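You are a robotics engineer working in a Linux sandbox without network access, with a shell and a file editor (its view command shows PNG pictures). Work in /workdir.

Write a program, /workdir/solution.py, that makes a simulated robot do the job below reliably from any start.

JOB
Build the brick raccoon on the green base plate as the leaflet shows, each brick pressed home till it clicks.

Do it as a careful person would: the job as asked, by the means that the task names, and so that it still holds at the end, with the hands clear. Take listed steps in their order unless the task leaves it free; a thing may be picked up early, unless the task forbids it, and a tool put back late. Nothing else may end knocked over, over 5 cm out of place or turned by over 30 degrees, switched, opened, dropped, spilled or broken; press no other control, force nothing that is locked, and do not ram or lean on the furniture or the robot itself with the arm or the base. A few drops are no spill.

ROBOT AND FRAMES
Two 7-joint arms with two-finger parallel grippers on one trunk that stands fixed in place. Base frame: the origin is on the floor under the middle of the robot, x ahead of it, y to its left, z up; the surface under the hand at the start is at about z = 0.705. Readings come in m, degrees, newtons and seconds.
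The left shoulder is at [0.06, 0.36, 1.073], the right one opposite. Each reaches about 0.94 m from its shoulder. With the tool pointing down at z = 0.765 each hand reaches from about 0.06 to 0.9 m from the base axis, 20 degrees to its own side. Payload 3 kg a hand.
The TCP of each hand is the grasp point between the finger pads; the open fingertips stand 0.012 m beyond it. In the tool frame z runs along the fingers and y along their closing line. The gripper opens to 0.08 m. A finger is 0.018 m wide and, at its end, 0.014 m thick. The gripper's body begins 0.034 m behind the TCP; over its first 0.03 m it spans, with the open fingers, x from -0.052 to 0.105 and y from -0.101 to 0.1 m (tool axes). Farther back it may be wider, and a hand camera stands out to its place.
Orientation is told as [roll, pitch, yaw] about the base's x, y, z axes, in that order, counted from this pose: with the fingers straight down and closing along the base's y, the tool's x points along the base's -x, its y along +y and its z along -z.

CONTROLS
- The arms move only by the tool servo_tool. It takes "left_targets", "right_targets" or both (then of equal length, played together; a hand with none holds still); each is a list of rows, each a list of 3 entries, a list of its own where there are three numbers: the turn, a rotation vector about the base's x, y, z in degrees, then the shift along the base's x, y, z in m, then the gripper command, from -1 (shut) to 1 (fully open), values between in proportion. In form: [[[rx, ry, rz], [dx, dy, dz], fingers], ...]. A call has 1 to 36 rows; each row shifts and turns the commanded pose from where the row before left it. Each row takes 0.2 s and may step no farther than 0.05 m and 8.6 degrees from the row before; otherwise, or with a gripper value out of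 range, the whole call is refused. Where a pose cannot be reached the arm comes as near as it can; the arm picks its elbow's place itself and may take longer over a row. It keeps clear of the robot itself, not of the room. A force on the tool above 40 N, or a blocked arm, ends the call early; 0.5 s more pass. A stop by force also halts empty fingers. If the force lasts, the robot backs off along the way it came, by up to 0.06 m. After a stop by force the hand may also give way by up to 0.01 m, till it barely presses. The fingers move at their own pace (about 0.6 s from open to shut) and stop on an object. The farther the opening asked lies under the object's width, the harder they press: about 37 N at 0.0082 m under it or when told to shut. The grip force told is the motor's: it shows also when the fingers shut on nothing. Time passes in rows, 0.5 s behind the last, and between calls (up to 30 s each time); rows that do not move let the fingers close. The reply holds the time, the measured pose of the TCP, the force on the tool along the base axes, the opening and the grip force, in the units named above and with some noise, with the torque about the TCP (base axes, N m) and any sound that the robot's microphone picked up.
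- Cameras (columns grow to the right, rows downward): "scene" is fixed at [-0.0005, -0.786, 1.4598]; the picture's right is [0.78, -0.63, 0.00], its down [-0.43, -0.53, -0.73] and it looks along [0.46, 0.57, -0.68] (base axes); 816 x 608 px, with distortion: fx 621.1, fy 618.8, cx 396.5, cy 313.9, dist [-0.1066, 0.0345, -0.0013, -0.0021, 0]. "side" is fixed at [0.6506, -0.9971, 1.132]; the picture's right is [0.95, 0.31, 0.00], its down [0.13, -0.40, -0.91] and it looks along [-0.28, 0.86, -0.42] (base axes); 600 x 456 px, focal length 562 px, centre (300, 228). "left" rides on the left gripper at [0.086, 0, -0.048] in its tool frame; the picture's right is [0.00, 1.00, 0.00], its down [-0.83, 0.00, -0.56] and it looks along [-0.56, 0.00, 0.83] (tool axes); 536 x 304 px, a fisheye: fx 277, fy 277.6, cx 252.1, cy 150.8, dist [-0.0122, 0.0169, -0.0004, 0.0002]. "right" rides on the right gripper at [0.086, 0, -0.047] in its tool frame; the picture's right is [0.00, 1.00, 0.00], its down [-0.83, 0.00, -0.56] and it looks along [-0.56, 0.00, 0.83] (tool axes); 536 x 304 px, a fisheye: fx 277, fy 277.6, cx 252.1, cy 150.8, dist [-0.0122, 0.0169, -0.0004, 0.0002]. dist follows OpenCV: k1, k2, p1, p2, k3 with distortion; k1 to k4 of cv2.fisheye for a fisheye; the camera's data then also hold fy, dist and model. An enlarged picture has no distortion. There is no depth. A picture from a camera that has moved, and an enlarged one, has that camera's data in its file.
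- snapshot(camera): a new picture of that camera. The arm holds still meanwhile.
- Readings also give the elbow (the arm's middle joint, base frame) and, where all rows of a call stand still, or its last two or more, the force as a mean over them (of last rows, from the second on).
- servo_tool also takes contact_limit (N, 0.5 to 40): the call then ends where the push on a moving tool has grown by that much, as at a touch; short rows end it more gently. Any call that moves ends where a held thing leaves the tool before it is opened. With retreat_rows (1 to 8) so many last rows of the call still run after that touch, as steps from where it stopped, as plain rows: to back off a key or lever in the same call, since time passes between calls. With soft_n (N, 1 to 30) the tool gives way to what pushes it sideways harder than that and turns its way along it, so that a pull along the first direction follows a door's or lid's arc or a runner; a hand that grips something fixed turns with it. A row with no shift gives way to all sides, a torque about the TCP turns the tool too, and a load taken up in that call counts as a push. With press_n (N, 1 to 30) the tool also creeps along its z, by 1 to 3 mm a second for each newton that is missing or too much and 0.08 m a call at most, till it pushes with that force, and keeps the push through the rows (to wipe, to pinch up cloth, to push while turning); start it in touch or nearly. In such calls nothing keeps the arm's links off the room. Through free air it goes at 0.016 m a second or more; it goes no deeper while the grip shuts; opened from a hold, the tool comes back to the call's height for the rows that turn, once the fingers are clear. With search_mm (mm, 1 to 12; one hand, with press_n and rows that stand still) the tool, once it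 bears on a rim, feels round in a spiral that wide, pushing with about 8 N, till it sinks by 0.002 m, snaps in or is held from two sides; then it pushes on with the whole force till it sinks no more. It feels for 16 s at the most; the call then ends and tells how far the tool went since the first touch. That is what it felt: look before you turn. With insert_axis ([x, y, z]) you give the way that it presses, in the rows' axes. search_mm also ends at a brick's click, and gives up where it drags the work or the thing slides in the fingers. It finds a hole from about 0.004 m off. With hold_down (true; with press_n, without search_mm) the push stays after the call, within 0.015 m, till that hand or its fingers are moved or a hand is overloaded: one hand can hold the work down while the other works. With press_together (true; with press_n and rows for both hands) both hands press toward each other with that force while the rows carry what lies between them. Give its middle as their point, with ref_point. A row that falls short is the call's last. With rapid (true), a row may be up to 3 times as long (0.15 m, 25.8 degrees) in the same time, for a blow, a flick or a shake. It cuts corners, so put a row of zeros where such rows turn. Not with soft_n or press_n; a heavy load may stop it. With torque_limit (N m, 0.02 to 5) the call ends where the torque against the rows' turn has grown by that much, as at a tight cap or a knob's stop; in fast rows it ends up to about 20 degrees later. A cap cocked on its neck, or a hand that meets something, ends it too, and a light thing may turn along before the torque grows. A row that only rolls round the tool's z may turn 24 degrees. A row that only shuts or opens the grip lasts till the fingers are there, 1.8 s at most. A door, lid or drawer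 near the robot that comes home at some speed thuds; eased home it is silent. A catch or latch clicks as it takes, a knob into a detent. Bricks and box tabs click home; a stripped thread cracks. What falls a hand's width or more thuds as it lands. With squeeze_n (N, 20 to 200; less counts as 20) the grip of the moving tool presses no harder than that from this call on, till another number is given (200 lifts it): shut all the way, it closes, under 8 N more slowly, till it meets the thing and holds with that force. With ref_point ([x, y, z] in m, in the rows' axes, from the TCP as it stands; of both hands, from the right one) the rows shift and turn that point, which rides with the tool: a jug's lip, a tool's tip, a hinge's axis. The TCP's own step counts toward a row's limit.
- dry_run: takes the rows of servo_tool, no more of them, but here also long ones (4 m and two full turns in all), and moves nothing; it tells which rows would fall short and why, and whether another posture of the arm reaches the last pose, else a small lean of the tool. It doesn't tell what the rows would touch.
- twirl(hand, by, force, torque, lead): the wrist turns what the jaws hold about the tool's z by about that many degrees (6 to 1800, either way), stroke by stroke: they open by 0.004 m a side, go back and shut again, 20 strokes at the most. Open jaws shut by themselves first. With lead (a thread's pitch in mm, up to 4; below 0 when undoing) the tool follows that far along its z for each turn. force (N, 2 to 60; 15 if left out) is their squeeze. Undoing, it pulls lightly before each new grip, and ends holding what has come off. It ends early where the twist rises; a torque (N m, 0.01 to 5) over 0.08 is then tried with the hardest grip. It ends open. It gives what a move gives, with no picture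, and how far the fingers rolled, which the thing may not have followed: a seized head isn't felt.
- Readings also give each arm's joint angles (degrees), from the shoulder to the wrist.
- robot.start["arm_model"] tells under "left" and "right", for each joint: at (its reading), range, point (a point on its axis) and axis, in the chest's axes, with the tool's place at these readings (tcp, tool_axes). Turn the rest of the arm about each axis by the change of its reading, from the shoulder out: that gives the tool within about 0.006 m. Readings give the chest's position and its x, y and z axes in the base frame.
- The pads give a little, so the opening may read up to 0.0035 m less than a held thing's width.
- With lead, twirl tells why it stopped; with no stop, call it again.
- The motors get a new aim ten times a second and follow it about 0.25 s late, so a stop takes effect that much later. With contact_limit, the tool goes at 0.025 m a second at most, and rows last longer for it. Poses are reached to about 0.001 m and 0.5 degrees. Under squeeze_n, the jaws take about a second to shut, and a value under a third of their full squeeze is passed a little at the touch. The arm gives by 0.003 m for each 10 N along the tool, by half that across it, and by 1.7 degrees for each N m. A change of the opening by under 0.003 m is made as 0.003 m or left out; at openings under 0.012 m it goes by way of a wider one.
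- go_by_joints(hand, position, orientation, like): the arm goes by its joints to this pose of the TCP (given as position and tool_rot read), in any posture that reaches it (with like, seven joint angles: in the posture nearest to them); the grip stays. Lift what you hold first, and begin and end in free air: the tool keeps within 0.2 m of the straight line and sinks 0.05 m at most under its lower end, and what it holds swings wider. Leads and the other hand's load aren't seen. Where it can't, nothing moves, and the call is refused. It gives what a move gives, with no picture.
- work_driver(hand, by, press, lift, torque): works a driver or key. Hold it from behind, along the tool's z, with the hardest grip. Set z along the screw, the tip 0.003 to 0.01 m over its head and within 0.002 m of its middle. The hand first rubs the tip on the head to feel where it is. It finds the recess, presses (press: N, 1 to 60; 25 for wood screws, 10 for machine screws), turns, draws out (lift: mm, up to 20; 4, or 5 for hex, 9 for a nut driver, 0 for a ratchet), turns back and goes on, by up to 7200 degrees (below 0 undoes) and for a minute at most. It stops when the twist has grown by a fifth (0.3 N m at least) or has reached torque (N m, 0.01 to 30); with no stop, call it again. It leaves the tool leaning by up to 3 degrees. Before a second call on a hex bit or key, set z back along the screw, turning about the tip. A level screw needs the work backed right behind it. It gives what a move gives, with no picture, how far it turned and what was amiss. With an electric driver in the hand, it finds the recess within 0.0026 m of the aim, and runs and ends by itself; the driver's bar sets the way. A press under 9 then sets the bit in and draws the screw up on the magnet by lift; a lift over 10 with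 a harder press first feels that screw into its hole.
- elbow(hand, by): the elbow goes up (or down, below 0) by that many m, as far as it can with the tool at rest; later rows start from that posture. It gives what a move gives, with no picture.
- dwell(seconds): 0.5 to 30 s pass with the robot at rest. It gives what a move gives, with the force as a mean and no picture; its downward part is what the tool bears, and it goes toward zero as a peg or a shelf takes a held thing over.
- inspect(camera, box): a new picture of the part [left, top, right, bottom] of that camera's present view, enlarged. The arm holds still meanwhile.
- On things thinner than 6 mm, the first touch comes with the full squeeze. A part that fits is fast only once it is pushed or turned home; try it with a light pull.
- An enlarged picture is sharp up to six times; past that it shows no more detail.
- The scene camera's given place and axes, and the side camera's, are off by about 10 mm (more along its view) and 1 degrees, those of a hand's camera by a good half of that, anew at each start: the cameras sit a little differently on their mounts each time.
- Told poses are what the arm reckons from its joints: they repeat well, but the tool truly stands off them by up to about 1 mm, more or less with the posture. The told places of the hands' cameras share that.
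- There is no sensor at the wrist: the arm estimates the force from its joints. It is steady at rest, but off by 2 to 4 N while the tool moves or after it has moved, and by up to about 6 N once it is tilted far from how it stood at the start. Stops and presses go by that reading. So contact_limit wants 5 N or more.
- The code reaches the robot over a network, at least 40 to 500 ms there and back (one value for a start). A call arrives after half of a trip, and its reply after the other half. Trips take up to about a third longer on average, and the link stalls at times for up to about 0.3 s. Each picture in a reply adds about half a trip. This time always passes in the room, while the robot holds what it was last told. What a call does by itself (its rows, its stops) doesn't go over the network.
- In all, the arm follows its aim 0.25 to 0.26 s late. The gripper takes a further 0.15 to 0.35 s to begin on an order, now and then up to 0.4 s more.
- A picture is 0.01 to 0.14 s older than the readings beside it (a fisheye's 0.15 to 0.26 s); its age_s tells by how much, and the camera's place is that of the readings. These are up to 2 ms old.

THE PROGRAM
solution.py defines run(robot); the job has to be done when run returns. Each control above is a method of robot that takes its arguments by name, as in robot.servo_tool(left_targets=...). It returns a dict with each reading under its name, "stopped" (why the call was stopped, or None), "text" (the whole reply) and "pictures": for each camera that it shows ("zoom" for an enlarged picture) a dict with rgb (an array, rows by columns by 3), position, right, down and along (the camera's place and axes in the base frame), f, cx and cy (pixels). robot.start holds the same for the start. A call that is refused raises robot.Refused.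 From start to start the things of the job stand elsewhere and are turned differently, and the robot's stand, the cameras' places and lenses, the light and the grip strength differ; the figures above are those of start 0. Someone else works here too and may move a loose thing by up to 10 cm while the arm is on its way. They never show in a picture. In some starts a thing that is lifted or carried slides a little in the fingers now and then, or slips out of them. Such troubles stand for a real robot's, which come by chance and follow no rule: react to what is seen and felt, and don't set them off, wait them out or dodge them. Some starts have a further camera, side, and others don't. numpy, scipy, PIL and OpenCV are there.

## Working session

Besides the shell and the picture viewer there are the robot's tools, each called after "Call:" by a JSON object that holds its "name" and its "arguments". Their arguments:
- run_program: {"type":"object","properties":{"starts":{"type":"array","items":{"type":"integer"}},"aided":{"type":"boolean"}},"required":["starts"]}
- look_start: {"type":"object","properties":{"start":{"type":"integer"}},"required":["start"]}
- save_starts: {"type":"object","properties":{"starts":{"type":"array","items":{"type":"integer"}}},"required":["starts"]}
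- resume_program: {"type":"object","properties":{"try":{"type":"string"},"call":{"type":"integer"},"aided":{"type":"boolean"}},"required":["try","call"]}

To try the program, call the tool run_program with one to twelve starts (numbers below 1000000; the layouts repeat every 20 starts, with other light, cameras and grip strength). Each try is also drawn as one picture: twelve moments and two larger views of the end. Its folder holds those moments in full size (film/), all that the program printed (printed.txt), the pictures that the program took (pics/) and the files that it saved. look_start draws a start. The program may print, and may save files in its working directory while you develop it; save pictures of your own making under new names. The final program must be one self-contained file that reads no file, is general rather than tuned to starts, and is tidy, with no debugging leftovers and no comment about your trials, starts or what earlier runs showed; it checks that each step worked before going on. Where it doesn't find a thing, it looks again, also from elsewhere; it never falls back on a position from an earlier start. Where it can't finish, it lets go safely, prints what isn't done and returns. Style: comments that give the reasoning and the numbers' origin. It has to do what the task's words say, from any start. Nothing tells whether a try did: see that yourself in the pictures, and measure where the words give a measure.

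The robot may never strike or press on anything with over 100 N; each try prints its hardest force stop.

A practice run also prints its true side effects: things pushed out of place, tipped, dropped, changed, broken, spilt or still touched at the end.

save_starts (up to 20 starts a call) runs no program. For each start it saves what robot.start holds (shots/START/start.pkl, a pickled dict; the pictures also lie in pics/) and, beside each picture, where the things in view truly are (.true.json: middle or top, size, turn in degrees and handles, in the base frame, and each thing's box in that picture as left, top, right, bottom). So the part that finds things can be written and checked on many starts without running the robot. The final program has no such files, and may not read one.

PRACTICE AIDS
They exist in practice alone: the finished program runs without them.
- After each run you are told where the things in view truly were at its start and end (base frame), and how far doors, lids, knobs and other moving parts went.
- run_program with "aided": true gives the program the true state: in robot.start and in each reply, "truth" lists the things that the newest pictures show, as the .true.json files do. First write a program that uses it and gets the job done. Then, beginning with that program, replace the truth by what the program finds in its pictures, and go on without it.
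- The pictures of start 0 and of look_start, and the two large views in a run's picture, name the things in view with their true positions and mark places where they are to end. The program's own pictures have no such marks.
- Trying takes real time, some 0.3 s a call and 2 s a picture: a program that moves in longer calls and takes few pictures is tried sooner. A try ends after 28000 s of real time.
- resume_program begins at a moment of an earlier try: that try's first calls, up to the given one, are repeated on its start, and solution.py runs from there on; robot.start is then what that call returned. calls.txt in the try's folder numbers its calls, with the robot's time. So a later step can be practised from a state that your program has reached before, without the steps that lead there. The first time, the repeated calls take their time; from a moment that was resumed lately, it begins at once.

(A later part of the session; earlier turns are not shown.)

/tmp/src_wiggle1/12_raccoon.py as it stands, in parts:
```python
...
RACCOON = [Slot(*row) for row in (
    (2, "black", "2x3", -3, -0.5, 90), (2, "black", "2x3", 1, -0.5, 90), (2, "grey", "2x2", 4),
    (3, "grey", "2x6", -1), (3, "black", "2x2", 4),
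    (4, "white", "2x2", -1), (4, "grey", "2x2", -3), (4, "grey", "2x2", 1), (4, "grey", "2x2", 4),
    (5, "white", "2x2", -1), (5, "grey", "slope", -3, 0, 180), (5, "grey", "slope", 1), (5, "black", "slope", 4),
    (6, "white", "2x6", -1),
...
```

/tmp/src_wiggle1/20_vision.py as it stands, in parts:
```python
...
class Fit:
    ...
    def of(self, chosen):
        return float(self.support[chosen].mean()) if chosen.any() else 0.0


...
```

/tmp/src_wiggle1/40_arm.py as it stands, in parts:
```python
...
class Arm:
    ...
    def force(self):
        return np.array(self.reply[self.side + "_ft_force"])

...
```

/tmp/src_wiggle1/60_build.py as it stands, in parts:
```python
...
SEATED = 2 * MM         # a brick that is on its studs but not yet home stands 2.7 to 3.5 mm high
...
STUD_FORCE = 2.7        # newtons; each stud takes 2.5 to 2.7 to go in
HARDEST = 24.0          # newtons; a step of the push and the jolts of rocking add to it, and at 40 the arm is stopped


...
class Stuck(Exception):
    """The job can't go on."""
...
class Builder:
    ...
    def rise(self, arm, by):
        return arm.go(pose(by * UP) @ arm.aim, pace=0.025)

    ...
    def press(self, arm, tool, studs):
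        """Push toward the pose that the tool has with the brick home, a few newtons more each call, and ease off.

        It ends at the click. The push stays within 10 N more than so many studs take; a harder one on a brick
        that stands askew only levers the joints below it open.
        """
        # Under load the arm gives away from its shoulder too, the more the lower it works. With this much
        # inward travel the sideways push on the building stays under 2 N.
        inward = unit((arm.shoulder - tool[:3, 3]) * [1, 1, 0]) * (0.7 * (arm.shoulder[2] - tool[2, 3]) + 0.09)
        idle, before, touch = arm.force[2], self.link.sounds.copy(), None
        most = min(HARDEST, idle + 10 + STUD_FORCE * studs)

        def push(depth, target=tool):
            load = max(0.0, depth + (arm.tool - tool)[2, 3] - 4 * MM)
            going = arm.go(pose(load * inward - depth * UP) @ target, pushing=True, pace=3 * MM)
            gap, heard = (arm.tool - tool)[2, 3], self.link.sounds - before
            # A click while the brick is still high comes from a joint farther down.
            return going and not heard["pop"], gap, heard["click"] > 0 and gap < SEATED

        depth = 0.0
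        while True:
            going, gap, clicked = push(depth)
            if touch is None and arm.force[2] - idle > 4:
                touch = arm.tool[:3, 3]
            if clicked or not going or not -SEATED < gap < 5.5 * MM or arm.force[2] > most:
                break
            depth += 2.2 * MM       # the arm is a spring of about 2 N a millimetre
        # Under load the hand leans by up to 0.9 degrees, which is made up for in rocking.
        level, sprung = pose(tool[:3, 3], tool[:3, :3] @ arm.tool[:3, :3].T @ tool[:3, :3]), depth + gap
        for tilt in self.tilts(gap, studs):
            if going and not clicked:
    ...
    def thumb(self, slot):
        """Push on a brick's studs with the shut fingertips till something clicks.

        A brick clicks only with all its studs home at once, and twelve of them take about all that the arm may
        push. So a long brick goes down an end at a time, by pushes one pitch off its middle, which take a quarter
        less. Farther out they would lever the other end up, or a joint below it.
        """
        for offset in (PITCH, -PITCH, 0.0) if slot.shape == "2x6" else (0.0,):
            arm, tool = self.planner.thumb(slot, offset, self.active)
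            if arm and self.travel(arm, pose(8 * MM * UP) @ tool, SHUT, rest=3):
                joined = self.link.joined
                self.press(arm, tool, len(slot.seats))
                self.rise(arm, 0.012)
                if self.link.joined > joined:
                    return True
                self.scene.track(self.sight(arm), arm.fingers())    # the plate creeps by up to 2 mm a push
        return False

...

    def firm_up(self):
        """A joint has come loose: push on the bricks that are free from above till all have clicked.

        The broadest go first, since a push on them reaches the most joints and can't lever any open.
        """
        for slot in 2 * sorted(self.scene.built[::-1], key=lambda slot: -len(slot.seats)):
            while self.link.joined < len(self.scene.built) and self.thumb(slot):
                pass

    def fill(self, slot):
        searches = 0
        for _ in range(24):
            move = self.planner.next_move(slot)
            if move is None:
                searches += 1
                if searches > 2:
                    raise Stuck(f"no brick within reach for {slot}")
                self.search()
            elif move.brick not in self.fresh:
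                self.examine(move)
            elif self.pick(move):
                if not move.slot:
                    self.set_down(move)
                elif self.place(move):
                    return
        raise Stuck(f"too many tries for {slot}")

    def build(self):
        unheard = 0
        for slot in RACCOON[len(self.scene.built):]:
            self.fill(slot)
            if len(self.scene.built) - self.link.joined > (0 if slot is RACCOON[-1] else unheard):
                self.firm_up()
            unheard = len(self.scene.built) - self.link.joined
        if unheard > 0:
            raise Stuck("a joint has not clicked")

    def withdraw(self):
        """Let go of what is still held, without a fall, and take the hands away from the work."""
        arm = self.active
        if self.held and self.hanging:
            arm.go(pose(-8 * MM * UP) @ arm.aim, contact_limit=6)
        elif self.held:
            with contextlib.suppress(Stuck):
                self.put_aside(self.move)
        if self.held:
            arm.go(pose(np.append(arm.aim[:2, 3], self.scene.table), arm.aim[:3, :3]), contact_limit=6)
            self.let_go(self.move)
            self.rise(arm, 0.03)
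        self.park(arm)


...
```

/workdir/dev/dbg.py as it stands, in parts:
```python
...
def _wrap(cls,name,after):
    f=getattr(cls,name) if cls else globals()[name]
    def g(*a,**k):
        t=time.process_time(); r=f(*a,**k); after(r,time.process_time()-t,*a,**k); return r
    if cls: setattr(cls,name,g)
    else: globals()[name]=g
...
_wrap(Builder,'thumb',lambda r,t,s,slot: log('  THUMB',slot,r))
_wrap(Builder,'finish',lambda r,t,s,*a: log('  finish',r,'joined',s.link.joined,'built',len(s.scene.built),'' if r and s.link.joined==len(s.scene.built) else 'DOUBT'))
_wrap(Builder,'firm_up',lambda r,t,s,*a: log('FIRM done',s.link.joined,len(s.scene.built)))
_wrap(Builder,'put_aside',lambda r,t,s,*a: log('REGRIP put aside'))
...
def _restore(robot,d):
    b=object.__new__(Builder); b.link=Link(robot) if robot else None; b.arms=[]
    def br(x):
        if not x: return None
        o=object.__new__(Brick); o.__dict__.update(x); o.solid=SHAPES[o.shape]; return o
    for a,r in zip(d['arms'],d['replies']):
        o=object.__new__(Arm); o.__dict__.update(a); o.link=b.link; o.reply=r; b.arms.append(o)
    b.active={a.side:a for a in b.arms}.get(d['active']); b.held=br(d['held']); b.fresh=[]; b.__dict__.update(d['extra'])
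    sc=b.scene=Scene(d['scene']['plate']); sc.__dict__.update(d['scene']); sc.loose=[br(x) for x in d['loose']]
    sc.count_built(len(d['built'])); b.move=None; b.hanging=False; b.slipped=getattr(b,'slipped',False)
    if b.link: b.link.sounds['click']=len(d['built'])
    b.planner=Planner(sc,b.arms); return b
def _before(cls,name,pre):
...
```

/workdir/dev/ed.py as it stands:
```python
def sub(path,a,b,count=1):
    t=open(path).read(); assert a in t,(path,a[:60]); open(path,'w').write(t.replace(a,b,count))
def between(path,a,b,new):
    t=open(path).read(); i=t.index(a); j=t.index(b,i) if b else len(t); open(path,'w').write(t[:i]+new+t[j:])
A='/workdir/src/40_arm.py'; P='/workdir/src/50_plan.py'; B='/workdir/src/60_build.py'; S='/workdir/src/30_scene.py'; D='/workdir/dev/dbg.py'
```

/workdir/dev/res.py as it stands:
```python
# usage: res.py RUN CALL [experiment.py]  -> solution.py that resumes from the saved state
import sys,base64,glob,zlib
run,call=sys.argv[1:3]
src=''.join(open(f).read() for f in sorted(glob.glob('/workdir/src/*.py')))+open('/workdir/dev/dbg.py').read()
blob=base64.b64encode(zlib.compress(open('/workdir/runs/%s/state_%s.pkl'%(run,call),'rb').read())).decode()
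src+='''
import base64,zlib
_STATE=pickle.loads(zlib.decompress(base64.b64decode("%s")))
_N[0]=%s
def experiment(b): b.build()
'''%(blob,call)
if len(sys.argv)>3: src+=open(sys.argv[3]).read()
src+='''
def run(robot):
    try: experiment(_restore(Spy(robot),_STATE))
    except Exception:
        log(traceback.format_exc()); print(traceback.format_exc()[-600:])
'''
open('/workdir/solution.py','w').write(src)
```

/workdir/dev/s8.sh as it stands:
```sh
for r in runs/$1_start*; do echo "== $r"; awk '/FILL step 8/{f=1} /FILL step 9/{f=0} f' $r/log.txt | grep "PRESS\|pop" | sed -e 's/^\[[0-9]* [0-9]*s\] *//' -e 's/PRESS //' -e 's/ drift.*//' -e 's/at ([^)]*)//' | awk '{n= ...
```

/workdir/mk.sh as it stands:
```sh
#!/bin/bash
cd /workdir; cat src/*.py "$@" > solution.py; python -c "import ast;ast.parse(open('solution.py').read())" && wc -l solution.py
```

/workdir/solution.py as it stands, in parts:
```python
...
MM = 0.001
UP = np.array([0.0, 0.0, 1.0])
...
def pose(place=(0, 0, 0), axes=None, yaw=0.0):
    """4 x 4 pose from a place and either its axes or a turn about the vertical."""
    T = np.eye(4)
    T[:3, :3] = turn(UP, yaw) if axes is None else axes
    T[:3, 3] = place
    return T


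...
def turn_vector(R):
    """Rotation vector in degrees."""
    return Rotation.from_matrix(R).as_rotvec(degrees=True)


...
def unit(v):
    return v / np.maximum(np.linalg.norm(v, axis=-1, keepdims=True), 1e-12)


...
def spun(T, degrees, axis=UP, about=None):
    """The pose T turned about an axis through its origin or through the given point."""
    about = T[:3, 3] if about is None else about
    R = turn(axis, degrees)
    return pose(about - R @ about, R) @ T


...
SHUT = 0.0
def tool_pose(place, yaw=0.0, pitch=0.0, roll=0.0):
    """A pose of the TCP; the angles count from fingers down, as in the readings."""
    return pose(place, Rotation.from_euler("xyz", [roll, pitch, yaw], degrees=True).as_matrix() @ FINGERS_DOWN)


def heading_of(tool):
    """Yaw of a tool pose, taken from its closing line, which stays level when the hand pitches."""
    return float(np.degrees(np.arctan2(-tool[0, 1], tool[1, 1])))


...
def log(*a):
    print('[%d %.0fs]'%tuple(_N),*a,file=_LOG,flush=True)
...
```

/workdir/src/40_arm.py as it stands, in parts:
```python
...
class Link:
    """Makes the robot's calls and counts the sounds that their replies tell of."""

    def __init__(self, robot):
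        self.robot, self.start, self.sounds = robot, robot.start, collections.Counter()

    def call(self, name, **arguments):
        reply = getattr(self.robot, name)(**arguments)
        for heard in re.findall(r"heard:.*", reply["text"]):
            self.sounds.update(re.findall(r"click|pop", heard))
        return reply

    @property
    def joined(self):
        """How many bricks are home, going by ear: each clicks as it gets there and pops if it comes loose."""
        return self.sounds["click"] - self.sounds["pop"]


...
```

```bash
cd /workdir && grep "GO " runs/061_start340/log.txt | sed -e 's/  */ /g' | cut -c1-140
```

```text
[477 878s] GO d 7 r 0 p 0 F [-3.4 2.3 11.2] z 0.5 rot [-0.3 -0.1 -0.1] [] J 17
[478 880s] GO d 7 r 2 p 0 F [-0.3 3. 11.5] z 0.3 rot [ 1.6 -0.2 -0.2] [] J 17
[479 881s] GO d 7 r 3 p 0 F [-2.8 3.2 12.8] z 0.2 rot [ 2.4 -0.2 -0.1] [] J 17
[480 882s] GO d 7 r 4 p 0 F [-3.2 4.4 13.2] z 0.2 rot [ 3. -0.2 -0.2] [] J 17
[481 883s] GO d 7 r 5 p 0 F [-3.2 4.2 13. ] z 0.1 rot [ 4.2 -0.2 0. ] [] J 17
[482 884s] GO d 7 r 6 p 0 F [-3.5 3.9 13.4] z 0.1 rot [ 5.2 -0.3 -0.1] ['heard: pop, pop'] J 15
[483 887s] GO d 7 r 0 p 0 F [0. 1.5 9.8] z -0.5 rot [ 0.9 -0.1 -0.1] ['heard: click'] J 16
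[484 888s] GO d 13 r 0 p 0 F [-2.5 3.7 22.4] z -0.6 rot [ 0.8 -0.2 -0.1] [] J 16
[485 889s] GO d 13 r 1 p 0 F [-1.3 3.3 22.2] z -0.7 rot [ 1.3 -0.2 -0.2] [] J 16
[486 891s] GO d 13 r -1 p 0 F [-1.3 1.9 21.5] z -0.8 rot [ 0.4 -0.2 -0.2] [] J 16
[487 892s] GO d 13 r 1 p 0 F [-2.4 0. 21.1] z -0.6 rot [ 1.1 -0.2 -0.2] [] J 16
[488 894s] GO d 13 r -1 p 0 F [-2.6 0.2 19.9] z -0.7 rot [ 0.3 -0.2 -0.2] [] J 16
[489 895s] GO d 13 r 0.5 p 0 F [-3.2 1.9 23.4] z -0.8 rot [ 1.1 -0.2 0. ] [] J 16
[490 896s] GO d 13 r -0.5 p 0 F [-3. 0.7 21.9] z -0.8 rot [ 0.7 -0.2 -0.1] [] J 16
[491 897s] GO d 13 r 0 p 0 F [-2.8 -0.2 22.3] z -1.0 rot [ 1. -0.3 -0.1] [] J 16
[496 904s] GO d 7 r 0 p 0 F [-2.1 2.5 12.4] z 0.0 rot [ 0. 0. -0.2] [] J 16
[497 905s] GO d 7 r -2 p 0 F [-2.4 0.5 11.3] z -0.1 rot [-0.9 0.1 -0.2] [] J 16
[498 906s] GO d 7 r -3 p 0 F [-0.8 -1. 11.4] z 0.0 rot [-1.5 -0.1 -0.2] [] J 16
[499 908s] GO d 7 r -4 p 0 F [-3.3 -0.4 10.9] z 0.2 rot [-2.3 -0.1 -0.1] ['heard: pop, pop, pop'] J 13
[500 909s] GO d 7 r -5 p 0 F [-2.5 -1. 11.1] z 0.6 rot [-3.5 -0.1 -0.1] [] J 13
[501 910s] GO d 7 r -6 p 0 F [-1.3 -2. 10. ] z 0.6 rot [-4.3 -0.1 -0.2] [] J 13
[502 913s] GO d 7 r 0 p 0 F [-3.3 2.6 14.9] z -0.2 rot [-0.4 -0.1 -0.2] ['heard: click'] J 14
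[503 914s] GO d 13 r 0 p 0 F [-1.9 2.8 24.3] z -0.2 rot [-0.2 -0.2 -0.2] [] J 14
[504 915s] GO d 13 r 1 p 0 F [-2.8 4. 24.5] z -0.5 rot [ 0.8 -0.4 0. ] [] J 14
[505 917s] GO d 13 r -1 p 0 F [-2.7 3.4 23.3] z -0.6 rot [-0.1 -0.4 -0.2] [] J 14
[506 918s] GO d 13 r 1 p 0 F [-2.3 2.3 23.2] z -0.9 rot [ 0.9 -0.4 -0.2] [] J 14
[507 919s] GO d 13 r -1 p 0 F [-1.5 1.6 22.2] z -1.1 rot [-0.2 -0.3 -0.2] [] J 14
[508 921s] GO d 13 r 0.5 p 0 F [-2. 3.2 23.3] z -1.2 rot [ 0.5 -0.3 -0.2] [] J 14
[509 922s] GO d 13 r -0.5 p 0 F [-0.9 2.8 20.5] z -1.3 rot [ 0.1 -0.3 -0.2] [] J 14
[510 923s] GO d 13 r 0 p 0 F [-2.2 2. 21.2] z -1.4 rot [ 0.2 -0.2 -0.2] [] J 14
[515 929s] GO d 7 r 0 p 0 F [-3.2 2.6 12.6] z 0.3 rot [ 0.2 -0. -0.1] [] J 14
[516 930s] GO d 7 r 0 p 2 F [-4.5 3.4 14.3] z 0.1 rot [ 0.1 1.3 -0. ] [] J 14
[517 932s] GO d 7 r 0 p 4 F [-5. 4.4 13.8] z 0.0 rot [ 0. 3. -0.1] [] J 14
[518 933s] GO d 7 r 0 p 6 F [-3.9 3.4 13.8] z 0.0 rot [ 0.2 5.3 -0. ] [] J 14
[519 936s] GO d 7 r 0 p 0 F [-0.2 2.7 11.3] z -0.8 rot [ 0.2 0.7 -0.1] [] J 14
[520 937s] GO d 13 r 0 p 0 F [ 0.5 1.6 21.9] z -0.9 rot [ 0.2 0.2 -0.1] [] J 14
[521 939s] GO d 13 r 1 p 0 F [-2.3 3.6 24.7] z -1.0 rot [ 1. -0.3 -0.2] [] J 14
[522 940s] GO d 13 r -1 p 0 F [-2. 3.4 23.3] z -1.3 rot [ 0.1 -0.2 -0.1] [] J 14
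[523 942s] GO d 13 r 1 p 0 F [-1.4 1.5 22.1] z -1.5 rot [ 0.9 -0.3 -0.2] [] J 14
[524 943s] GO d 13 r -1 p 0 F [-0.7 1.4 19. ] z -1.6 rot [-0.1 -0.4 -0.2] [] J 14
[525 944s] GO d 13 r 0.5 p 0 F [-2. 2.1 20.4] z -1.7 rot [ 0.4 -0.3 -0.1] [] J 14
[526 946s] GO d 13 r -0.5 p 0 F [-0.6 0.6 18.3] z -1.8 rot [ 0.2 -0.4 -0.1] [] J 14
[527 946s] GO d 13 r 0 p 0 F [-0.2 1.4 19.9] z -1.8 rot [ 0.2 -0.3 -0.1] [] J 14
[532 953s] GO d 7 r 0 p 0 F [-4.1 2.8 13. ] z 0.0 rot [0.2 0.2 0.2] [] J 14
[533 954s] GO d 7 r 0 p -2 F [-0.7 -1.4 10.7] z -0.2 rot [ 0.1 -1.5 0.1] [] J 14
[534 956s] GO d 7 r 0 p -4 F [ 0.3 -0.9 11.6] z -0.2 rot [ 0. -3.6 0.1] [] J 14
[535 957s] GO d 7 r 0 p -6 F [-1.4 -0.2 11.8] z 0.0 rot [ 0. -5.7 0.1] [] J 14
[536 960s] GO d 7 r 0 p 0 F [-3.7 1.2 9.8] z -0.8 rot [-0.1 -0.6 0.1] [] J 14
[537 961s] GO d 13 r 0 p 0 F [-4.3 0.3 21.4] z -0.9 rot [ 0. -0.4 0.1] [] J 14
[538 962s] GO d 13 r 1 p 0 F [-4.1 0.5 22.7] z -1.1 rot [ 0.8 -0.4 0.1] [] J 14
[539 964s] GO d 13 r -1 p 0 F [-2.9 0.2 21.7] z -1.4 rot [-0.2 -0.4 -0. ] [] J 14
[540 965s] GO d 13 r 1 p 0 F [-1.6 0.7 20.8] z -1.6 rot [ 0.7 -0.4 0. ] [] J 14
[541 966s] GO d 13 r -1 p 0 F [-3.9 1.3 21. ] z -1.8 rot [-0.1 -0.4 -0.1] [] J 14
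[542 968s] GO d 13 r 0.5 p 0 F [-3.6 0.6 21.8] z -1.9 rot [ 0.3 -0.3 -0.1] [] J 14
[543 969s] GO d 13 r -0.5 p 0 F [-3.6 0.4 20.4] z -2.0 rot [ 0.1 -0.3 -0.1] [] J 14
[544 970s] GO d 13 r 0 p 0 F [-4.4 0.3 21.6] z -2.1 rot [ 0.1 -0.2 -0. ] [] J 14
```

```bash
cd /workdir && cat > dev/e_rock3.py <<'E'
def experiment(b):
    for a in b.arms: a.reply=b.link.start; a.aim=a.tool
    arm=b.active=b.arms[0]; arm.opening=0.038
    b.link.sounds['click']=17
    tool=tool_pose((0.5142,-0.0308,0.8467),heading_of(arm.tool))
    inward=unit((arm.shoulder-tool[:3,3])*[1,1,0])*0.25
    def regrip():
        arm.go(arm.tool,pushing=True,pace=6*MM); arm.go(arm.aim,opening=0.038,rest=1); arm.go(tool); arm.go(arm.aim,opening=SHUT)
    def go(depth,roll,pitch=0,pace=3*MM):
        T=spun(pose(-depth*MM*UP)@tool,roll,tool[:3,0],tool[:3,3]-0.0195*UP)
        T=spun(T,pitch,tool[:3,1],tool[:3,3]-0.0195*UP)
        T=pose(inward*max(0,depth-4)*MM)@T
        arm.go(T,pushing=True,pace=pace); h=re.findall('heard:.*',arm.reply['text'])
        if h: log('GO d',depth,'r',roll,'F',arm.force,'z %.1f'%((arm.tool-tool)[2,3]*1000),'rot',turn_vector(tool[:3,:3].T@arm.tool[:3,:3]).round(1),h,'J',b.link.joined)
    arm.go(tool); arm.go(arm.aim,opening=SHUT)
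    for sgn in (-1,-1,-1,1,1,-1):
        log('GO cycle',sgn)
        for r in np.arange(0,7.1,0.5): go(7,sgn*r,pace=0.6*MM)
        for r in np.arange(6.5,-1.1,-0.5): go(9,sgn*r,pace=0.6*MM)
        for r in (0,1,-1,0.5,0): go(13,r)
        regrip()
    arm.go(arm.tool,pushing=True,pace=3*MM)
    arm.go(arm.aim,opening=0.038)
E
python dev/res.py 060_start340 428 dev/e_rock3.py; sed -i 's/^_N\[0\]=428/_N[0]=474/' solution.py
```

```text
(no output)
```

Call:
{"name": "resume_program", "arguments": {"try": "060_start340", "call": 474}}

```text
start 340: the program ran to its end; ended at 1255 s after 244 calls; force stops 0; side effects: none; picture: runs/062_start340/film.png
truly, at the start (base frame, m): green base plate middle [0.493, -0.032, 0.71], turned -173.0 degrees; black two-by-three brick middle [0.528, -0.317, 0.722], turned -102.0 degrees; black two-by-three brick middle [0.343, -0.54, 0.717], turned -131.0 degrees; grey two-by-two brick middle [0.479, 0.221, 0.722], turned 87.0 degrees; grey two-by-six brick middle [0.344, -0.103, 0.717], turned -93.0 degrees; black two-by-two brick middle [0.401, 0.326, 0.722], turned 68.0 degrees; grey two-by-two brick middle [0.538, 0.461, 0.717], turned 53.0 degrees; white two-by-two brick middle [0.534, -0.559, 0.717], turned 149.0 degrees; grey two-by-two brick middle [0.528, -0.422, 0.722], turned -105.0 degrees; grey two-by-two brick middle [0.414, -0.14, 0.717], turned 142.0 degrees; grey two-by-two sloped brick middle [0.457, 0.409, 0.717], turned -2.0 degrees; white two-by-two brick middle [0.439, 0.476, 0.717], turned -57.0 degrees; grey two-by-two sloped brick middle [0.466, -0.433, 0.722], turned -163.0 degrees; black two-by-two sloped brick middle [0.444, -0.351, 0.722], turned 61.0 degrees; white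 two-by-six brick middle [0.542, 0.191, 0.722], turned -89.0 degrees; black two-by-two brick middle [0.542, -0.374, 0.722], turned 90.0 degrees
truly, at the end (base frame, m): green base plate middle [0.499, -0.031, 0.71], turned -173.0 degrees; black two-by-three brick middle [0.482, -0.025, 0.723], turned -83.0 degrees; black two-by-three brick middle [0.546, -0.017, 0.723], turned -83.0 degrees; grey two-by-two brick middle [0.436, -0.039, 0.762], turned -173.0 degrees; grey two-by-six brick middle [0.515, -0.029, 0.742], turned 7.0 degrees; black two-by-two brick middle [0.483, -0.033, 0.819], turned -83.0 degrees; grey two-by-two brick middle [0.515, -0.029, 0.819], turned -173.0 degrees; white two-by-two brick middle [0.515, -0.029, 0.761], turned -83.0 degrees; grey two-by-two brick middle [0.483, -0.033, 0.761], turned 7.0 degrees; grey two-by-two brick middle [0.436, -0.039, 0.723], turned -83.0 degrees; grey two-by-two sloped brick middle [0.483, -0.033, 0.781], turned -173.0 degrees; white two-by-two brick middle [0.515, -0.029, 0.781], turned 97.0 degrees; grey two-by-two sloped brick middle [0.547, -0.025, 0.781], turned 7.0 degrees; black two-by-two sloped brick middle [0.436, -0.039, 0.781], turned -173.0 degrees; white two-by-six brick middle [0.515, -0.029, 0.8], turned 7.0 degrees; black two-by-two brick middle [0.436, -0.039, 0.742], turned 7.0 degrees
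```

```bash
cd /workdir && grep "GO " runs/062_start340/log.txt | sed -e 's/  */ /g' | cut -c1-140
```

```text
[476 877s] GO cycle -1
[487 896s] GO d 7 r -5.0 F [-1.2 -1.5 13.2] z 0.3 rot [-3.2 -0.4 -0.2] ['heard: pop'] J 16
[488 898s] GO d 7 r -5.5 F [-2.6 -1.1 13.3] z 0.2 rot [-3.9 -0.3 -0.2] ['heard: pop'] J 15
[490 901s] GO d 7 r -6.5 F [-1.9 1.3 16.4] z 0.2 rot [-4.8 -0.2 -0. ] ['heard: pop'] J 14
[495 909s] GO d 9 r -5.0 F [-1.3 0.7 17.6] z -0.2 rot [-4.3 -0.4 -0. ] ['heard: click'] J 15
[516 940s] GO cycle -1
[527 959s] GO d 7 r -5.0 F [ 0. -1.3 13.5] z 0.4 rot [-3.4 -0.4 0.2] ['heard: pop'] J 14
[528 961s] GO d 7 r -5.5 F [-0.5 -1.7 13.1] z 0.4 rot [-4. -0.4 0.2] ['heard: pop'] J 13
[536 974s] GO d 9 r -4.5 F [-2.3 1.5 17.5] z 0.0 rot [-3.8 -0.3 0.3] ['heard: click'] J 14
[556 1003s] GO cycle -1
[567 1022s] GO d 7 r -5.0 F [-2.5 0.4 11.2] z -0.9 rot [-3.3 -0.2 0.2] ['heard: pop, pop, pop'] J 11
[578 1040s] GO d 9 r -3.5 F [-4.7 2.8 19.7] z -1.0 rot [-3.2 -0.2 0.1] ['heard: click'] J 12
[596 1065s] GO cycle 1
[608 1086s] GO d 7 r 5.5 F [-0.3 2.5 13.9] z -0.8 rot [ 4.5 -0.1 -0.2] ['heard: pop, pop, pop'] J 9
[615 1097s] GO d 9 r 5.0 F [-1.7 1.8 18.3] z -0.8 rot [ 4.8 -0.2 0. ] ['heard: click'] J 10
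[636 1128s] GO cycle 1
[648 1148s] GO d 7 r 5.5 F [-1.5 4.1 14.1] z -0.4 rot [ 4.6 0.1 -0. ] ['heard: pop, pop'] J 8
[657 1163s] GO d 9 r 4.0 F [ 0.5 1. 16.4] z -1.0 rot [ 4.2 -0.2 -0.1] ['heard: click'] J 9
[676 1190s] GO cycle -1
[687 1209s] GO d 7 r -5.0 F [-2.4 -0.8 13.4] z 0.4 rot [-3.2 -0.2 -0.1] ['heard: pop'] J 8
[688 1211s] GO d 7 r -5.5 F [-2.2 -2.2 15. ] z 0.6 rot [-4.1 -0.2 -0.1] ['heard: pop, pop'] J 6
[696 1223s] GO d 9 r -4.5 F [-3.2 1.1 17.7] z 0.2 rot [-3.6 -0.3 -0. ] ['heard: click'] J 7
```

```bash
cd /workdir && for s in 340 341 342 343 344 345 346 347 348 349; do echo "== $s"; grep "PRESS.* 2x6 " runs/059_start$s/log.txt | sed -e 's/^\[[0-9]* [0-9]*s\] *PRESS //' -e 's/ drift.*//' -e 's/at ([^)]*)//' | awk '{n=NF; s=$1" "$2" n="(n-3); for(i=(n>12?n-8:4);i<=n;i++) s=s" "$i; print "   " s}'; done; grep -h "stops so far" runs/059_start343/log.txt | head -1 | cut -c1-250; grep -B1 -A3 "stops so far" runs/059_start343/log.txt | grep -m2 "PRESS" | cut -c1-250
```

```text
== 340
   True taken n=7 3.5|5 3.3|10 3.2|15 3.0|18 1.9|20 0.2|22 0.2|1
   True taken n=6 3.7|8 3.5|12 3.3|17 3.0|20 0.5|21 0.5|1
   False taken n=13 2.8|23 2.7|26 2.3|26 1.6|25 0.9|26 0.4|24 -0.1|24 -0.2|-1 -0.0|-1
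== 341
   True taken n=8 3.5|6 3.4|9 3.3|12 3.2|16 2.8|19 0.3|20 0.3|22 0.3|0
   True taken n=9 3.1|4 3.0|6 3.0|10 2.8|13 2.7|17 0.4|18 0.3|19 0.1|24 0.1|-1
   False taken n=15 2.5|28 2.4|27 1.7|24 1.4|24 0.9|23 0.3|24 -0.5|24 -0.1|1 0.3|0
== 342
   True taken n=8 3.3|8 3.2|12 3.0|17 2.8|20 0.6|19 0.4|24 0.1|30 0.1|2
   True taken n=7 3.6|6 3.5|10 3.3|15 3.1|19 0.5|18 0.4|20 0.3|-0
   True taken n=13 3.0|22 2.8|25 2.5|25 1.9|24 1.3|25 0.6|23 0.1|24 -0.2|20 -0.3|0
== 343
   True taken n=9 3.6|8 3.3|12 3.2|16 3.1|18 2.7|21 2.4|25 0.2|18 -0.6|21 -0.7|0
   True taken n=10 3.7|8 3.5|13 3.3|15 3.0|19 0.4|17 0.3|20 0.3|26 -0.1|23 -0.1|-0
   True taken n=19 0.6|23 0.1|24 -0.4|23 -1.1|23 -2.0|22 -2.7|24 -3.4|21 -4.0|22 -4.0|-2
== 344
   True taken n=7 3.6|5 3.5|9 3.3|14 3.1|18 2.9|20 0.3|20 0.2|3
   True taken n=7 3.5|8 3.4|12 3.3|15 3.2|18 1.9|19 0.5|20 0.5|3
   True taken n=14 3.3|24 3.2|27 2.9|24 2.3|25 1.5|26 1.1|26 0.3|26 -0.4|26 -0.4|3
== 345
   True taken n=8 3.0|2 2.9|10 2.9|13 2.5|19 0.9|18 0.3|22 0.1|24 -0.1|-2
   True taken n=7 3.5|10 3.3|14 3.2|18 3.1|21 0.9|19 0.5|22 0.5|2
   True taken n=11 3.4|17 3.3|21 3.2|25 3.2|23 -0.2|18 -0.6|24 -1.4|24 -1.7|24 -1.7|5
== 346
   True taken n=7 3.8|6 3.7|10 3.5|14 3.4|19 2.8|22 0.2|23 0.2|-0
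   True taken n=7 3.5|7 3.3|12 3.1|16 3.0|19 1.6|19 -0.0|25 -0.0|2
   True taken n=12 3.0|19 2.9|23 2.8|29 2.5|26 1.8|27 1.1|27 0.2|27 -0.1|26 -0.1|2
== 347
   True taken n=8 3.6|6 3.6|9 3.4|13 3.3|16 3.1|20 0.5|18 0.0|22 0.0|0
   True taken n=9 3.4|6 3.3|10 3.2|14 3.0|18 0.5|17 0.3|19 0.2|22 -0.2|26 -0.1|-0
   False taken n=20 -1.4|23 -2.1|22 -2.5|22 -3.3|22 -4.0|23 -4.5|22 -4.8|24 -4.9|1 -4.8|1
== 348
   True taken n=6 3.4|9 3.4|11 3.1|18 2.9|22 -0.0|21 -0.0|-0
   True taken n=6 3.3|6 3.1|11 2.9|16 3.0|19 -0.2|18 -0.2|1
   True taken n=14 2.1|25 1.1|24 0.6|24 -0.0|25 -0.8|24 -1.1|28 -3.4|24 -5.5|23 -5.5|-1
== 349
   True taken n=8 3.6|5 3.4|9 3.2|13 3.1|16 2.9|19 0.5|19 0.2|23 0.3|-0
   True taken n=7 3.8|6 3.7|9 3.6|13 3.4|16 3.3|19 0.6|20 0.6|2
   True taken n=14 3.3|21 3.2|24 2.6|26 2.3|27 1.6|21 0.9|24 0.3|22 -0.2|25 -0.3|2
[517 991s]   servo left 3 {} pos [0.7321, 0.0184, 0.8643] F [-0.3, -0.1, -1.0] w 0.0311 heard: click | stops so far: 1, the hardest at 40 N | stopped in row 3 (left hand): the force on the tool passed its limit at 40 N (the readings are from after th
[518 992s]   PRESS True taken slope at (0.4 -0.6) 3.9|6 3.9|9 3.9|14 3.7|16 3.7|20 3.6|23 -0.5|-1 -0.5|-2 drift (0.7 0.5)
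[542 1035s]   PRESS True taken slope at (-0.2 -0.2) 2.4|4 2.3|8 2.0|11 -0.4|10 -0.6|15 -0.6|-0 drift (-0.6 -0.1)
```

```bash
cd /workdir && grep -h "PRESS False" runs/059_start34[2-9]/log.txt | sed -e 's/^\[[0-9]* [0-9]*s\] *PRESS //' -e 's/ drift.*//' | awk '{n=NF; s=$1" "$2" "$3" n="(n-6); for(i=(n>15?n-9:7);i<=n;i++) s=s" "$i; print "   " s}'; grep -c "PRESS True" runs/059_start34*/log.txt | tr '\n' ' '; grep -n "def thumb" -A28 src/50_plan.py
```

```text
   False BLOCKED 2x2 n=6 4.1|11 4.0|15 4.0|19 4.0|26 4.0|9 4.0|2
   False BLOCKED slope n=8 3.9|6 3.9|11 3.9|14 3.9|16 4.0|19 3.9|22 3.9|5 3.9|0
   False taken 2x2 n=8 4.2|5 4.1|9 4.2|12 4.2|14 3.9|17 3.9|20 2.7|4 2.7|1
   False BLOCKED slope n=7 4.8|11 4.8|15 4.8|18 4.7|22 4.7|24 4.7|11 4.7|2
   False BLOCKED slope n=6 4.8|8 4.8|14 4.8|16 4.7|23 4.6|10 4.7|1
   False BLOCKED slope n=7 4.2|9 4.2|13 4.1|16 4.1|21 4.1|24 4.1|9 4.2|3
   False BLOCKED slope n=7 4.5|8 4.5|11 4.3|14 4.2|19 4.1|22 4.0|7 4.0|1
   False taken 2x6 n=20 -0.9|23 -1.4|23 -2.1|22 -2.5|22 -3.3|22 -4.0|23 -4.5|22 -4.8|24 -4.9|1 -4.8|1
   False taken None n=14 -0.5|15 -0.7|18 -0.9|22 -0.9|24 -0.7|25 -0.9|26 -0.8|26 -0.8|27 -0.8|0 -0.8|0
   False BLOCKED slope n=6 4.0|9 4.0|14 4.0|20 3.9|24 3.9|9 4.0|3
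   False taken None n=14 -0.4|15 -0.5|18 -0.6|21 -0.6|24 -1.0|25 -0.8|25 -0.8|26 -0.6|24 -0.5|-0 -0.5|-1
runs/059_start340/log.txt:19 runs/059_start341/log.txt:20 runs/059_start342/log.txt:20 runs/059_start343/log.txt:20 runs/059_start344/log.txt:21 runs/059_start345/log.txt:20 runs/059_start346/log.txt:20 runs/059_start347/log.txt:20 runs/059_start348/log.txt:20 runs/059_start349/log.txt:20 354:    def thumb(self, slot, offset, active):
355-        """The arm and the pose in which its shut fingertips stand on a built brick's studs; both None if none do."""
356-        studs = self.scene.plate @ slot.pose @ pose(slot.solid.studs.mean(0) + [offset, 0, 0])
357-        boxes, choices = self.scene.boxes(), []
358-        for quarter, arm in itertools.product(range(4), self.arms):
359-            tool = studs @ tool_pose((0, 0, TIP + MM), 90 * quarter)      # by touch, they reach 1 mm farther
360-            points = carry(tool, hand_points(SHUT))
361-            if arm.reaches(tool) and clearance(points + 2 * MM * UP, boxes) > 2.5 * MM:
362-                turning = abs(arm.twist(tool) - arm.twist(arm.tool)) / 180
363-                choices.append((self.strain(arm, tool, points) + turning + 2 * (arm is not active), arm, tool))
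364-        return min(choices, key=lambda choice: choice[0])[1:] if choices else (None, None)
365-
366-    def face(self):
367-        """The plate looks the same turned half round; build the way round that is easier on the arms."""
368-        def effort(plate):
369-            total = 0.0
370-            for slot, arm in itertools.product(RACCOON, self.arms):
371-                tools = [plate @ pose(slot.pose[:3, 3], yaw=yaw) @ GRIPS["2x2"][0].pose for yaw in (0, 180)]
372-                total += min(self.strain(arm, tool, carry(tool, hand_points(0.04))) + 10 * (not arm.reaches(tool))
373-                             for tool in tools)
374-            return total
375-
376-        self.scene.plate = min((self.scene.plate, self.scene.plate @ pose(yaw=180)), key=effort)
377-
378-    def route(self, arm, goal, load):
379-        """Poses of a way to the goal that keeps as low as the things on the table allow.
380-
381-        load: points of what the hand holds, in the tool frame. The hand turns on the way, or before it sets out,
382-        or short of the goal, whichever keeps it lowest.
```

```bash
cd /workdir && cat dev/ed.py | head -20; cat > /tmp/p.py <<'E'
import sys; sys.path.insert(0,'/workdir/dev')
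from ed import *
sub(A,'''    """Makes the robot's calls and counts the sounds that their replies tell of."""

    def __init__(self, robot):
        self.robot, self.start, self.sounds = robot, robot.start, collections.Counter()
''','''    """Makes the robot's calls and notes the sounds that their replies tell of."""

    def __init__(self, robot):
        self.robot, self.start, self.sounds = robot, robot.start, []
''')
sub(A,'''self.sounds.update(re.findall(r"click|pop", heard))''','''self.sounds += re.findall(r"click|pop", heard)''')
sub(A,'''        """How many bricks are home, going by ear: each clicks as it gets there and pops if it comes loose."""
        return self.sounds["click"] - self.sounds["pop"]''','''        """How many more bricks are home at the least: each clicks as it gets there, and a joint pops as it opens."""
        return self.sounds.count("click") - self.sounds.count("pop")''')
sub(B,'''HARDEST = 24.0          # newtons; a step of the push and the jolts of rocking add to it, and at 40 the arm is stopped
''','''FIRMEST_HELD = 24.0     # newtons; under a harder push the pads slide down the brick
FIRMEST = 29.0          # newtons; a step of the push and the jolts of rocking add to it, and at 40 the arm is stopped
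''')
sub(B,'''        idle, before, touch = arm.force[2], self.link.sounds.copy(), None
        most = min(HARDEST, idle + 10 + STUD_FORCE * studs)

        def push(depth, target=tool):
            load = max(0.0, depth + (arm.tool - tool)[2, 3] - 4 * MM)
            going = arm.go(pose(load * inward - depth * UP) @ target, pushing=True, pace=3 * MM)
            gap, heard = (arm.tool - tool)[2, 3], self.link.sounds - before
            # A click while the brick is still high comes from a joint farther down.
            return going and not heard["pop"], gap, heard["click"] > 0 and gap < SEATED

        depth = 0.0
        while True:
            going, gap, clicked = push(depth)
''','''        idle, sounds, touch = arm.force[2], self.link.sounds, None
        most = min(FIRMEST_HELD if self.held else FIRMEST, idle + 10 + STUD_FORCE * studs)

        def push(depth, target=tool):
            load, before = max(0.0, depth + (arm.tool - tool)[2, 3] - 4 * MM), len(sounds)
            going = arm.go(pose(load * inward - depth * UP) @ target, pushing=True, pace=3 * MM)
            gap = (arm.tool - tool)[2, 3]
            # A click while the brick is still high comes from a joint farther down.
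            return going, gap, len(sounds) > before and sounds[-1] == "click" and gap < SEATED

        depth, pops = 0.0, sounds.count("pop")
        while True:
            going, gap, clicked = push(depth)
            going &= sounds.count("pop") == pops        # or else it stands on a neighbour and levers that up
''')
sub(B,'''        A brick clicks only with all its studs home at once, and twelve of them take about all that the arm may
        push. So a long brick goes down an end at a time, by pushes one pitch off its middle, which take a quarter
        less. Farther out they would lever the other end up, or a joint below it.
        """''','''        A brick clicks only with all its studs home at once, and twelve of them take more than the firmest push.
        So a long brick goes down an end at a time, by pushes one pitch off its middle, which take a quarter less.
        Farther out they would lever the other end up, or a joint below it.
        """''')
sub(B,'''                joined = self.link.joined
                self.press(arm, tool, len(slot.seats))
                self.rise(arm, 0.012)
                if self.link.joined > joined:
                    return True
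''','''                before = len(self.link.sounds)
                self.press(arm, tool, len(slot.seats))
                self.rise(arm, 0.012)
                if self.link.sounds[before:][-1:] == ["click"]:
                    return True
''')
between(B,'    def firm_up(self):','    def fill(self, slot):','''    def firm_up(self, due):
        """See that so many clicks have come, and one more for each pop; returns how many are surely missing.

        It pushes on the bricks that are free from above. The broadest go first, since a push on them reaches
        the most joints and can't lever any open.
        """
        link = self.link
        for slot in sorted(self.scene.built[::-1], key=lambda slot: -len(slot.seats)):
            for _ in range(3):
                if link.joined >= due:
                    return due - link.joined
                if not self.thumb(slot):
                    break
        # A brick that bridges others pops once for each of them, even before it is home, but it clicks only once.
        # So pops are made good if a click has followed them and no push brings another.
        return min(due - link.joined, max(due - link.sounds.count("click"), link.sounds[-1:] == ["pop"]))

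''')
between(B,'    def build(self):','    def withdraw(self):','''    def build(self):
        missing = 0
        for slot in RACCOON[len(self.scene.built):]:
            self.fill(slot)
            missing += self.firm_up(1)
            self.link.sounds.clear()
        if self.firm_up(missing) > 0:
            raise Stuck("a joint has not clicked")

''')
sub('/workdir/dev/dbg.py',"'' if r and s.link.joined==len(s.scene.built) else 'DOUBT'","'' if r and s.link.joined==1 else 'DOUBT'")
sub('/workdir/dev/dbg.py',"_wrap(Builder,'firm_up',lambda r,t,s,*a: log('FIRM done',s.link.joined,len(s.scene.built)))","_wrap(Builder,'firm_up',lambda r,t,s,due: (r or s.link.sounds!=['click']*due) and log('FIRM done',due,s.link.sounds,'->',r))")
sub('/workdir/dev/dbg.py',"    if b.link: b.link.sounds['click']=len(d['built'])\n","")
E
python /tmp/p.py && grep -n "HARDEST\|sounds\|joined" src/*.py dev/sum.py | cut -c1-170; sed -n '/    def firm_up/,/    def withdraw/p' src/60_build.py
```

```text
def sub(path,a,b,count=1):
    t=open(path).read(); assert a in t,(path,a[:60]); open(path,'w').write(t.replace(a,b,count))
def between(path,a,b,new):
    t=open(path).read(); i=t.index(a); j=t.index(b,i) if b else len(t); open(path,'w').write(t[:i]+new+t[j:])
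A='/workdir/src/40_arm.py'; P='/workdir/src/50_plan.py'; B='/workdir/src/60_build.py'; S='/workdir/src/30_scene.py'; D='/workdir/dev/dbg.py'
src/40_arm.py:26:    """Makes the robot's calls and notes the sounds that their replies tell of."""
src/40_arm.py:29:        self.robot, self.start, self.sounds = robot, robot.start, []
src/40_arm.py:34:            self.sounds += re.findall(r"click|pop", heard)
src/40_arm.py:38:    def joined(self):
src/40_arm.py:40:        return self.sounds.count("click") - self.sounds.count("pop")
src/60_build.py:472:        idle, sounds, touch = arm.force[2], self.link.sounds, None
src/60_build.py:476:            load, before = max(0.0, depth + (arm.tool - tool)[2, 3] - 4 * MM), len(sounds)
src/60_build.py:480:            return going, gap, len(sounds) > before and sounds[-1] == "click" and gap < SEATED
src/60_build.py:482:        depth, pops = 0.0, sounds.count("pop")
src/60_build.py:485:            going &= sounds.count("pop") == pops        # or else it stands on a neighbour and levers that up
src/60_build.py:513:                before = len(self.link.sounds)
src/60_build.py:516:                if self.link.sounds[before:][-1:] == ["click"]:
src/60_build.py:558:                if link.joined >= due:
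src/60_build.py:559:                    return due - link.joined
src/60_build.py:564:        return min(due - link.joined, max(due - link.sounds.count("click"), link.sounds[-1:] == ["pop"]))
src/60_build.py:589:            self.link.sounds.clear()
    def firm_up(self, due):
        """See that so many clicks have come, and one more for each pop; returns how many are surely missing.

        It pushes on the bricks that are free from above. The broadest go first, since a push on them reaches
        the most joints and can't lever any open.
        """
        link = self.link
        for slot in sorted(self.scene.built[::-1], key=lambda slot: -len(slot.seats)):
            for _ in range(3):
                if link.joined >= due:
                    return due - link.joined
                if not self.thumb(slot):
                    break
        # A brick that bridges others pops once for each of them, even before it is home, but it clicks only once.
        # So pops are made good if a click has followed them and no push brings another.
        return min(due - link.joined, max(due - link.sounds.count("click"), link.sounds[-1:] == ["pop"]))

    def fill(self, slot):
        searches = 0
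        for _ in range(24):
            move = self.planner.next_move(slot)
            if move is None:
                searches += 1
                if searches > 2:
                    raise Stuck(f"no brick within reach for {slot}")
                self.search()
            elif move.brick not in self.fresh:
                self.examine(move)
            elif self.pick(move):
                if not move.slot:
                    self.set_down(move)
                elif self.place(move):
                    return
        raise Stuck(f"too many tries for {slot}")

    def build(self):
        missing = 0
        for slot in RACCOON[len(self.scene.built):]:
            self.fill(slot)
            missing += self.firm_up(1)
            self.link.sounds.clear()
        if self.firm_up(missing) > 0:
            raise Stuck("a joint has not clicked")

    def withdraw(self):
```

```bash
cd /workdir && python - <<'E'
import sys; sys.path.insert(0,'/workdir/dev')
from ed import *
sub(B,"            missing += self.firm_up(1)\n","            missing = max(0, missing + self.firm_up(1))\n")
E
cat > dev/e_all.py <<'E'
def experiment(b):
    b.build(); log('BUILT'); b.withdraw()
E
python dev/res.py 059_start341 448 dev/e_all.py
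```

```text
(no output)
```

Call:
{"name": "resume_program", "arguments": {"try": "059_start341", "call": 448}}

```text
start 341: the program ran to its end; ended at 1053 s after 77 calls; force stops 0; side effects: none; picture: runs/063_start341/film.png
truly, at the start (base frame, m): green base plate middle [0.648, 0.028, 0.71], turned -74.0 degrees; black two-by-three brick middle [0.64, -0.253, 0.722], turned -91.0 degrees; black two-by-three brick middle [0.5, -0.054, 0.717], turned 29.0 degrees; grey two-by-two brick middle [0.579, 0.271, 0.722], turned 87.0 degrees; grey two-by-six brick middle [0.487, -0.248, 0.722], turned -90.0 degrees; black two-by-two brick middle [0.632, 0.474, 0.717], turned -161.0 degrees; grey two-by-two brick middle [0.655, 0.396, 0.722], turned 97.0 degrees; white two-by-two brick middle [0.649, -0.406, 0.722], turned -102.0 degrees; grey two-by-two brick middle [0.431, -0.167, 0.717], turned -85.0 degrees; grey two-by-two brick middle [0.585, -0.167, 0.722], turned 165.0 degrees; grey two-by-two sloped brick middle [0.566, 0.41, 0.722], turned -148.0 degrees; white two-by-two brick middle [0.577, 0.21, 0.722], turned 89.0 degrees; grey two-by-two sloped brick middle [0.625, -0.102, 0.717], turned -9.0 degrees; black two-by-two sloped brick middle [0.573, -0.309, 0.722], turned 94.0 degrees; white two-by-six brick middle [0.641, 0.241, 0.722], turned -89.0 degrees; black two-by-two brick middle [0.464, -0.516, 0.717], turned -119.0 degrees
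truly, at the end (base frame, m): green base plate middle [0.655, 0.028, 0.71], turned -74.0 degrees; black two-by-three brick middle [0.658, 0.045, 0.723], turned -164.0 degrees; black two-by-three brick middle [0.676, -0.016, 0.723], turned 16.0 degrees; grey two-by-two brick middle [0.651, 0.043, 0.762], turned 106.0 degrees; grey two-by-six brick middle [0.66, 0.012, 0.838], turned -74.0 degrees; black two-by-two brick middle [0.638, 0.089, 0.742], turned 106.0 degrees; grey two-by-two brick middle [0.638, 0.089, 0.762], turned 106.0 degrees; white two-by-two brick middle [0.66, 0.012, 0.781], turned -74.0 degrees; grey two-by-two brick middle [0.668, -0.019, 0.761], turned 16.0 degrees; grey two-by-two brick middle [0.66, 0.012, 0.819], turned -164.0 degrees; grey two-by-two sloped brick middle [0.668, -0.019, 0.781], turned -74.0 degrees; white two-by-two brick middle [0.659, 0.012, 0.762], turned -74.0 degrees; grey two-by-two sloped brick middle [0.651, 0.043, 0.781], turned 106.0 degrees; black two-by-two sloped brick middle [0.668, -0.018, 0.858], turned 106.0 degrees; white two-by-six brick middle [0.66, 0.012, 0.8], turned -74.0 degrees; black two-by-two brick middle [0.668, -0.019, 0.819], turned -74.0 degrees
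```

```bash
cd /workdir && grep "PRESS\|pop\|THUMB\|FIRM\|BUILT\|Error" runs/063_start341/log.txt | cut -c1-230; cat runs/063_start341/printed.txt
```

```text
[473 956s]   PRESS True taken 2x6 at (0.2 -0.1) 3.4|8 3.2|10 3.1|12 3.1|16 3.0|20 2.9|24 2.8|27 2.7|26 2.1|23 1.7|23 1.2|24 0.7|22 0.2|24 -0.4|24 -0.4|-0 drift (-0.4 -0.3)
[498 999s]   PRESS True taken slope at (-0.5 0.5) 2.6|6 2.4|11 2.1|13 -0.0|13 -0.2|17 -0.2|19 -0.3|23 -1.4|21 -1.4|2 drift (-1.6 -0.8)
[521 1044s]   PRESS True taken slope at (0.2 -0.0) 2.9|4 2.7|8 2.0|10 -0.4|9 -0.4|12 -0.5|17 -0.5|20 -0.8|24 -0.8|-0 drift (-0.5 0.4)
[524 1046s] BUILT
```

```bash
cd /workdir && ./mk.sh dev/dbg.py && python -c "import ast;ast.parse(open('solution.py').read())" && rm -rf /tmp/src_count2 && cp -r src /tmp/src_count2 && df -h /workdir | tail -1
```

```text
2409 solution.py
/dev/vda        252G  6.7G   75G   9% /
```

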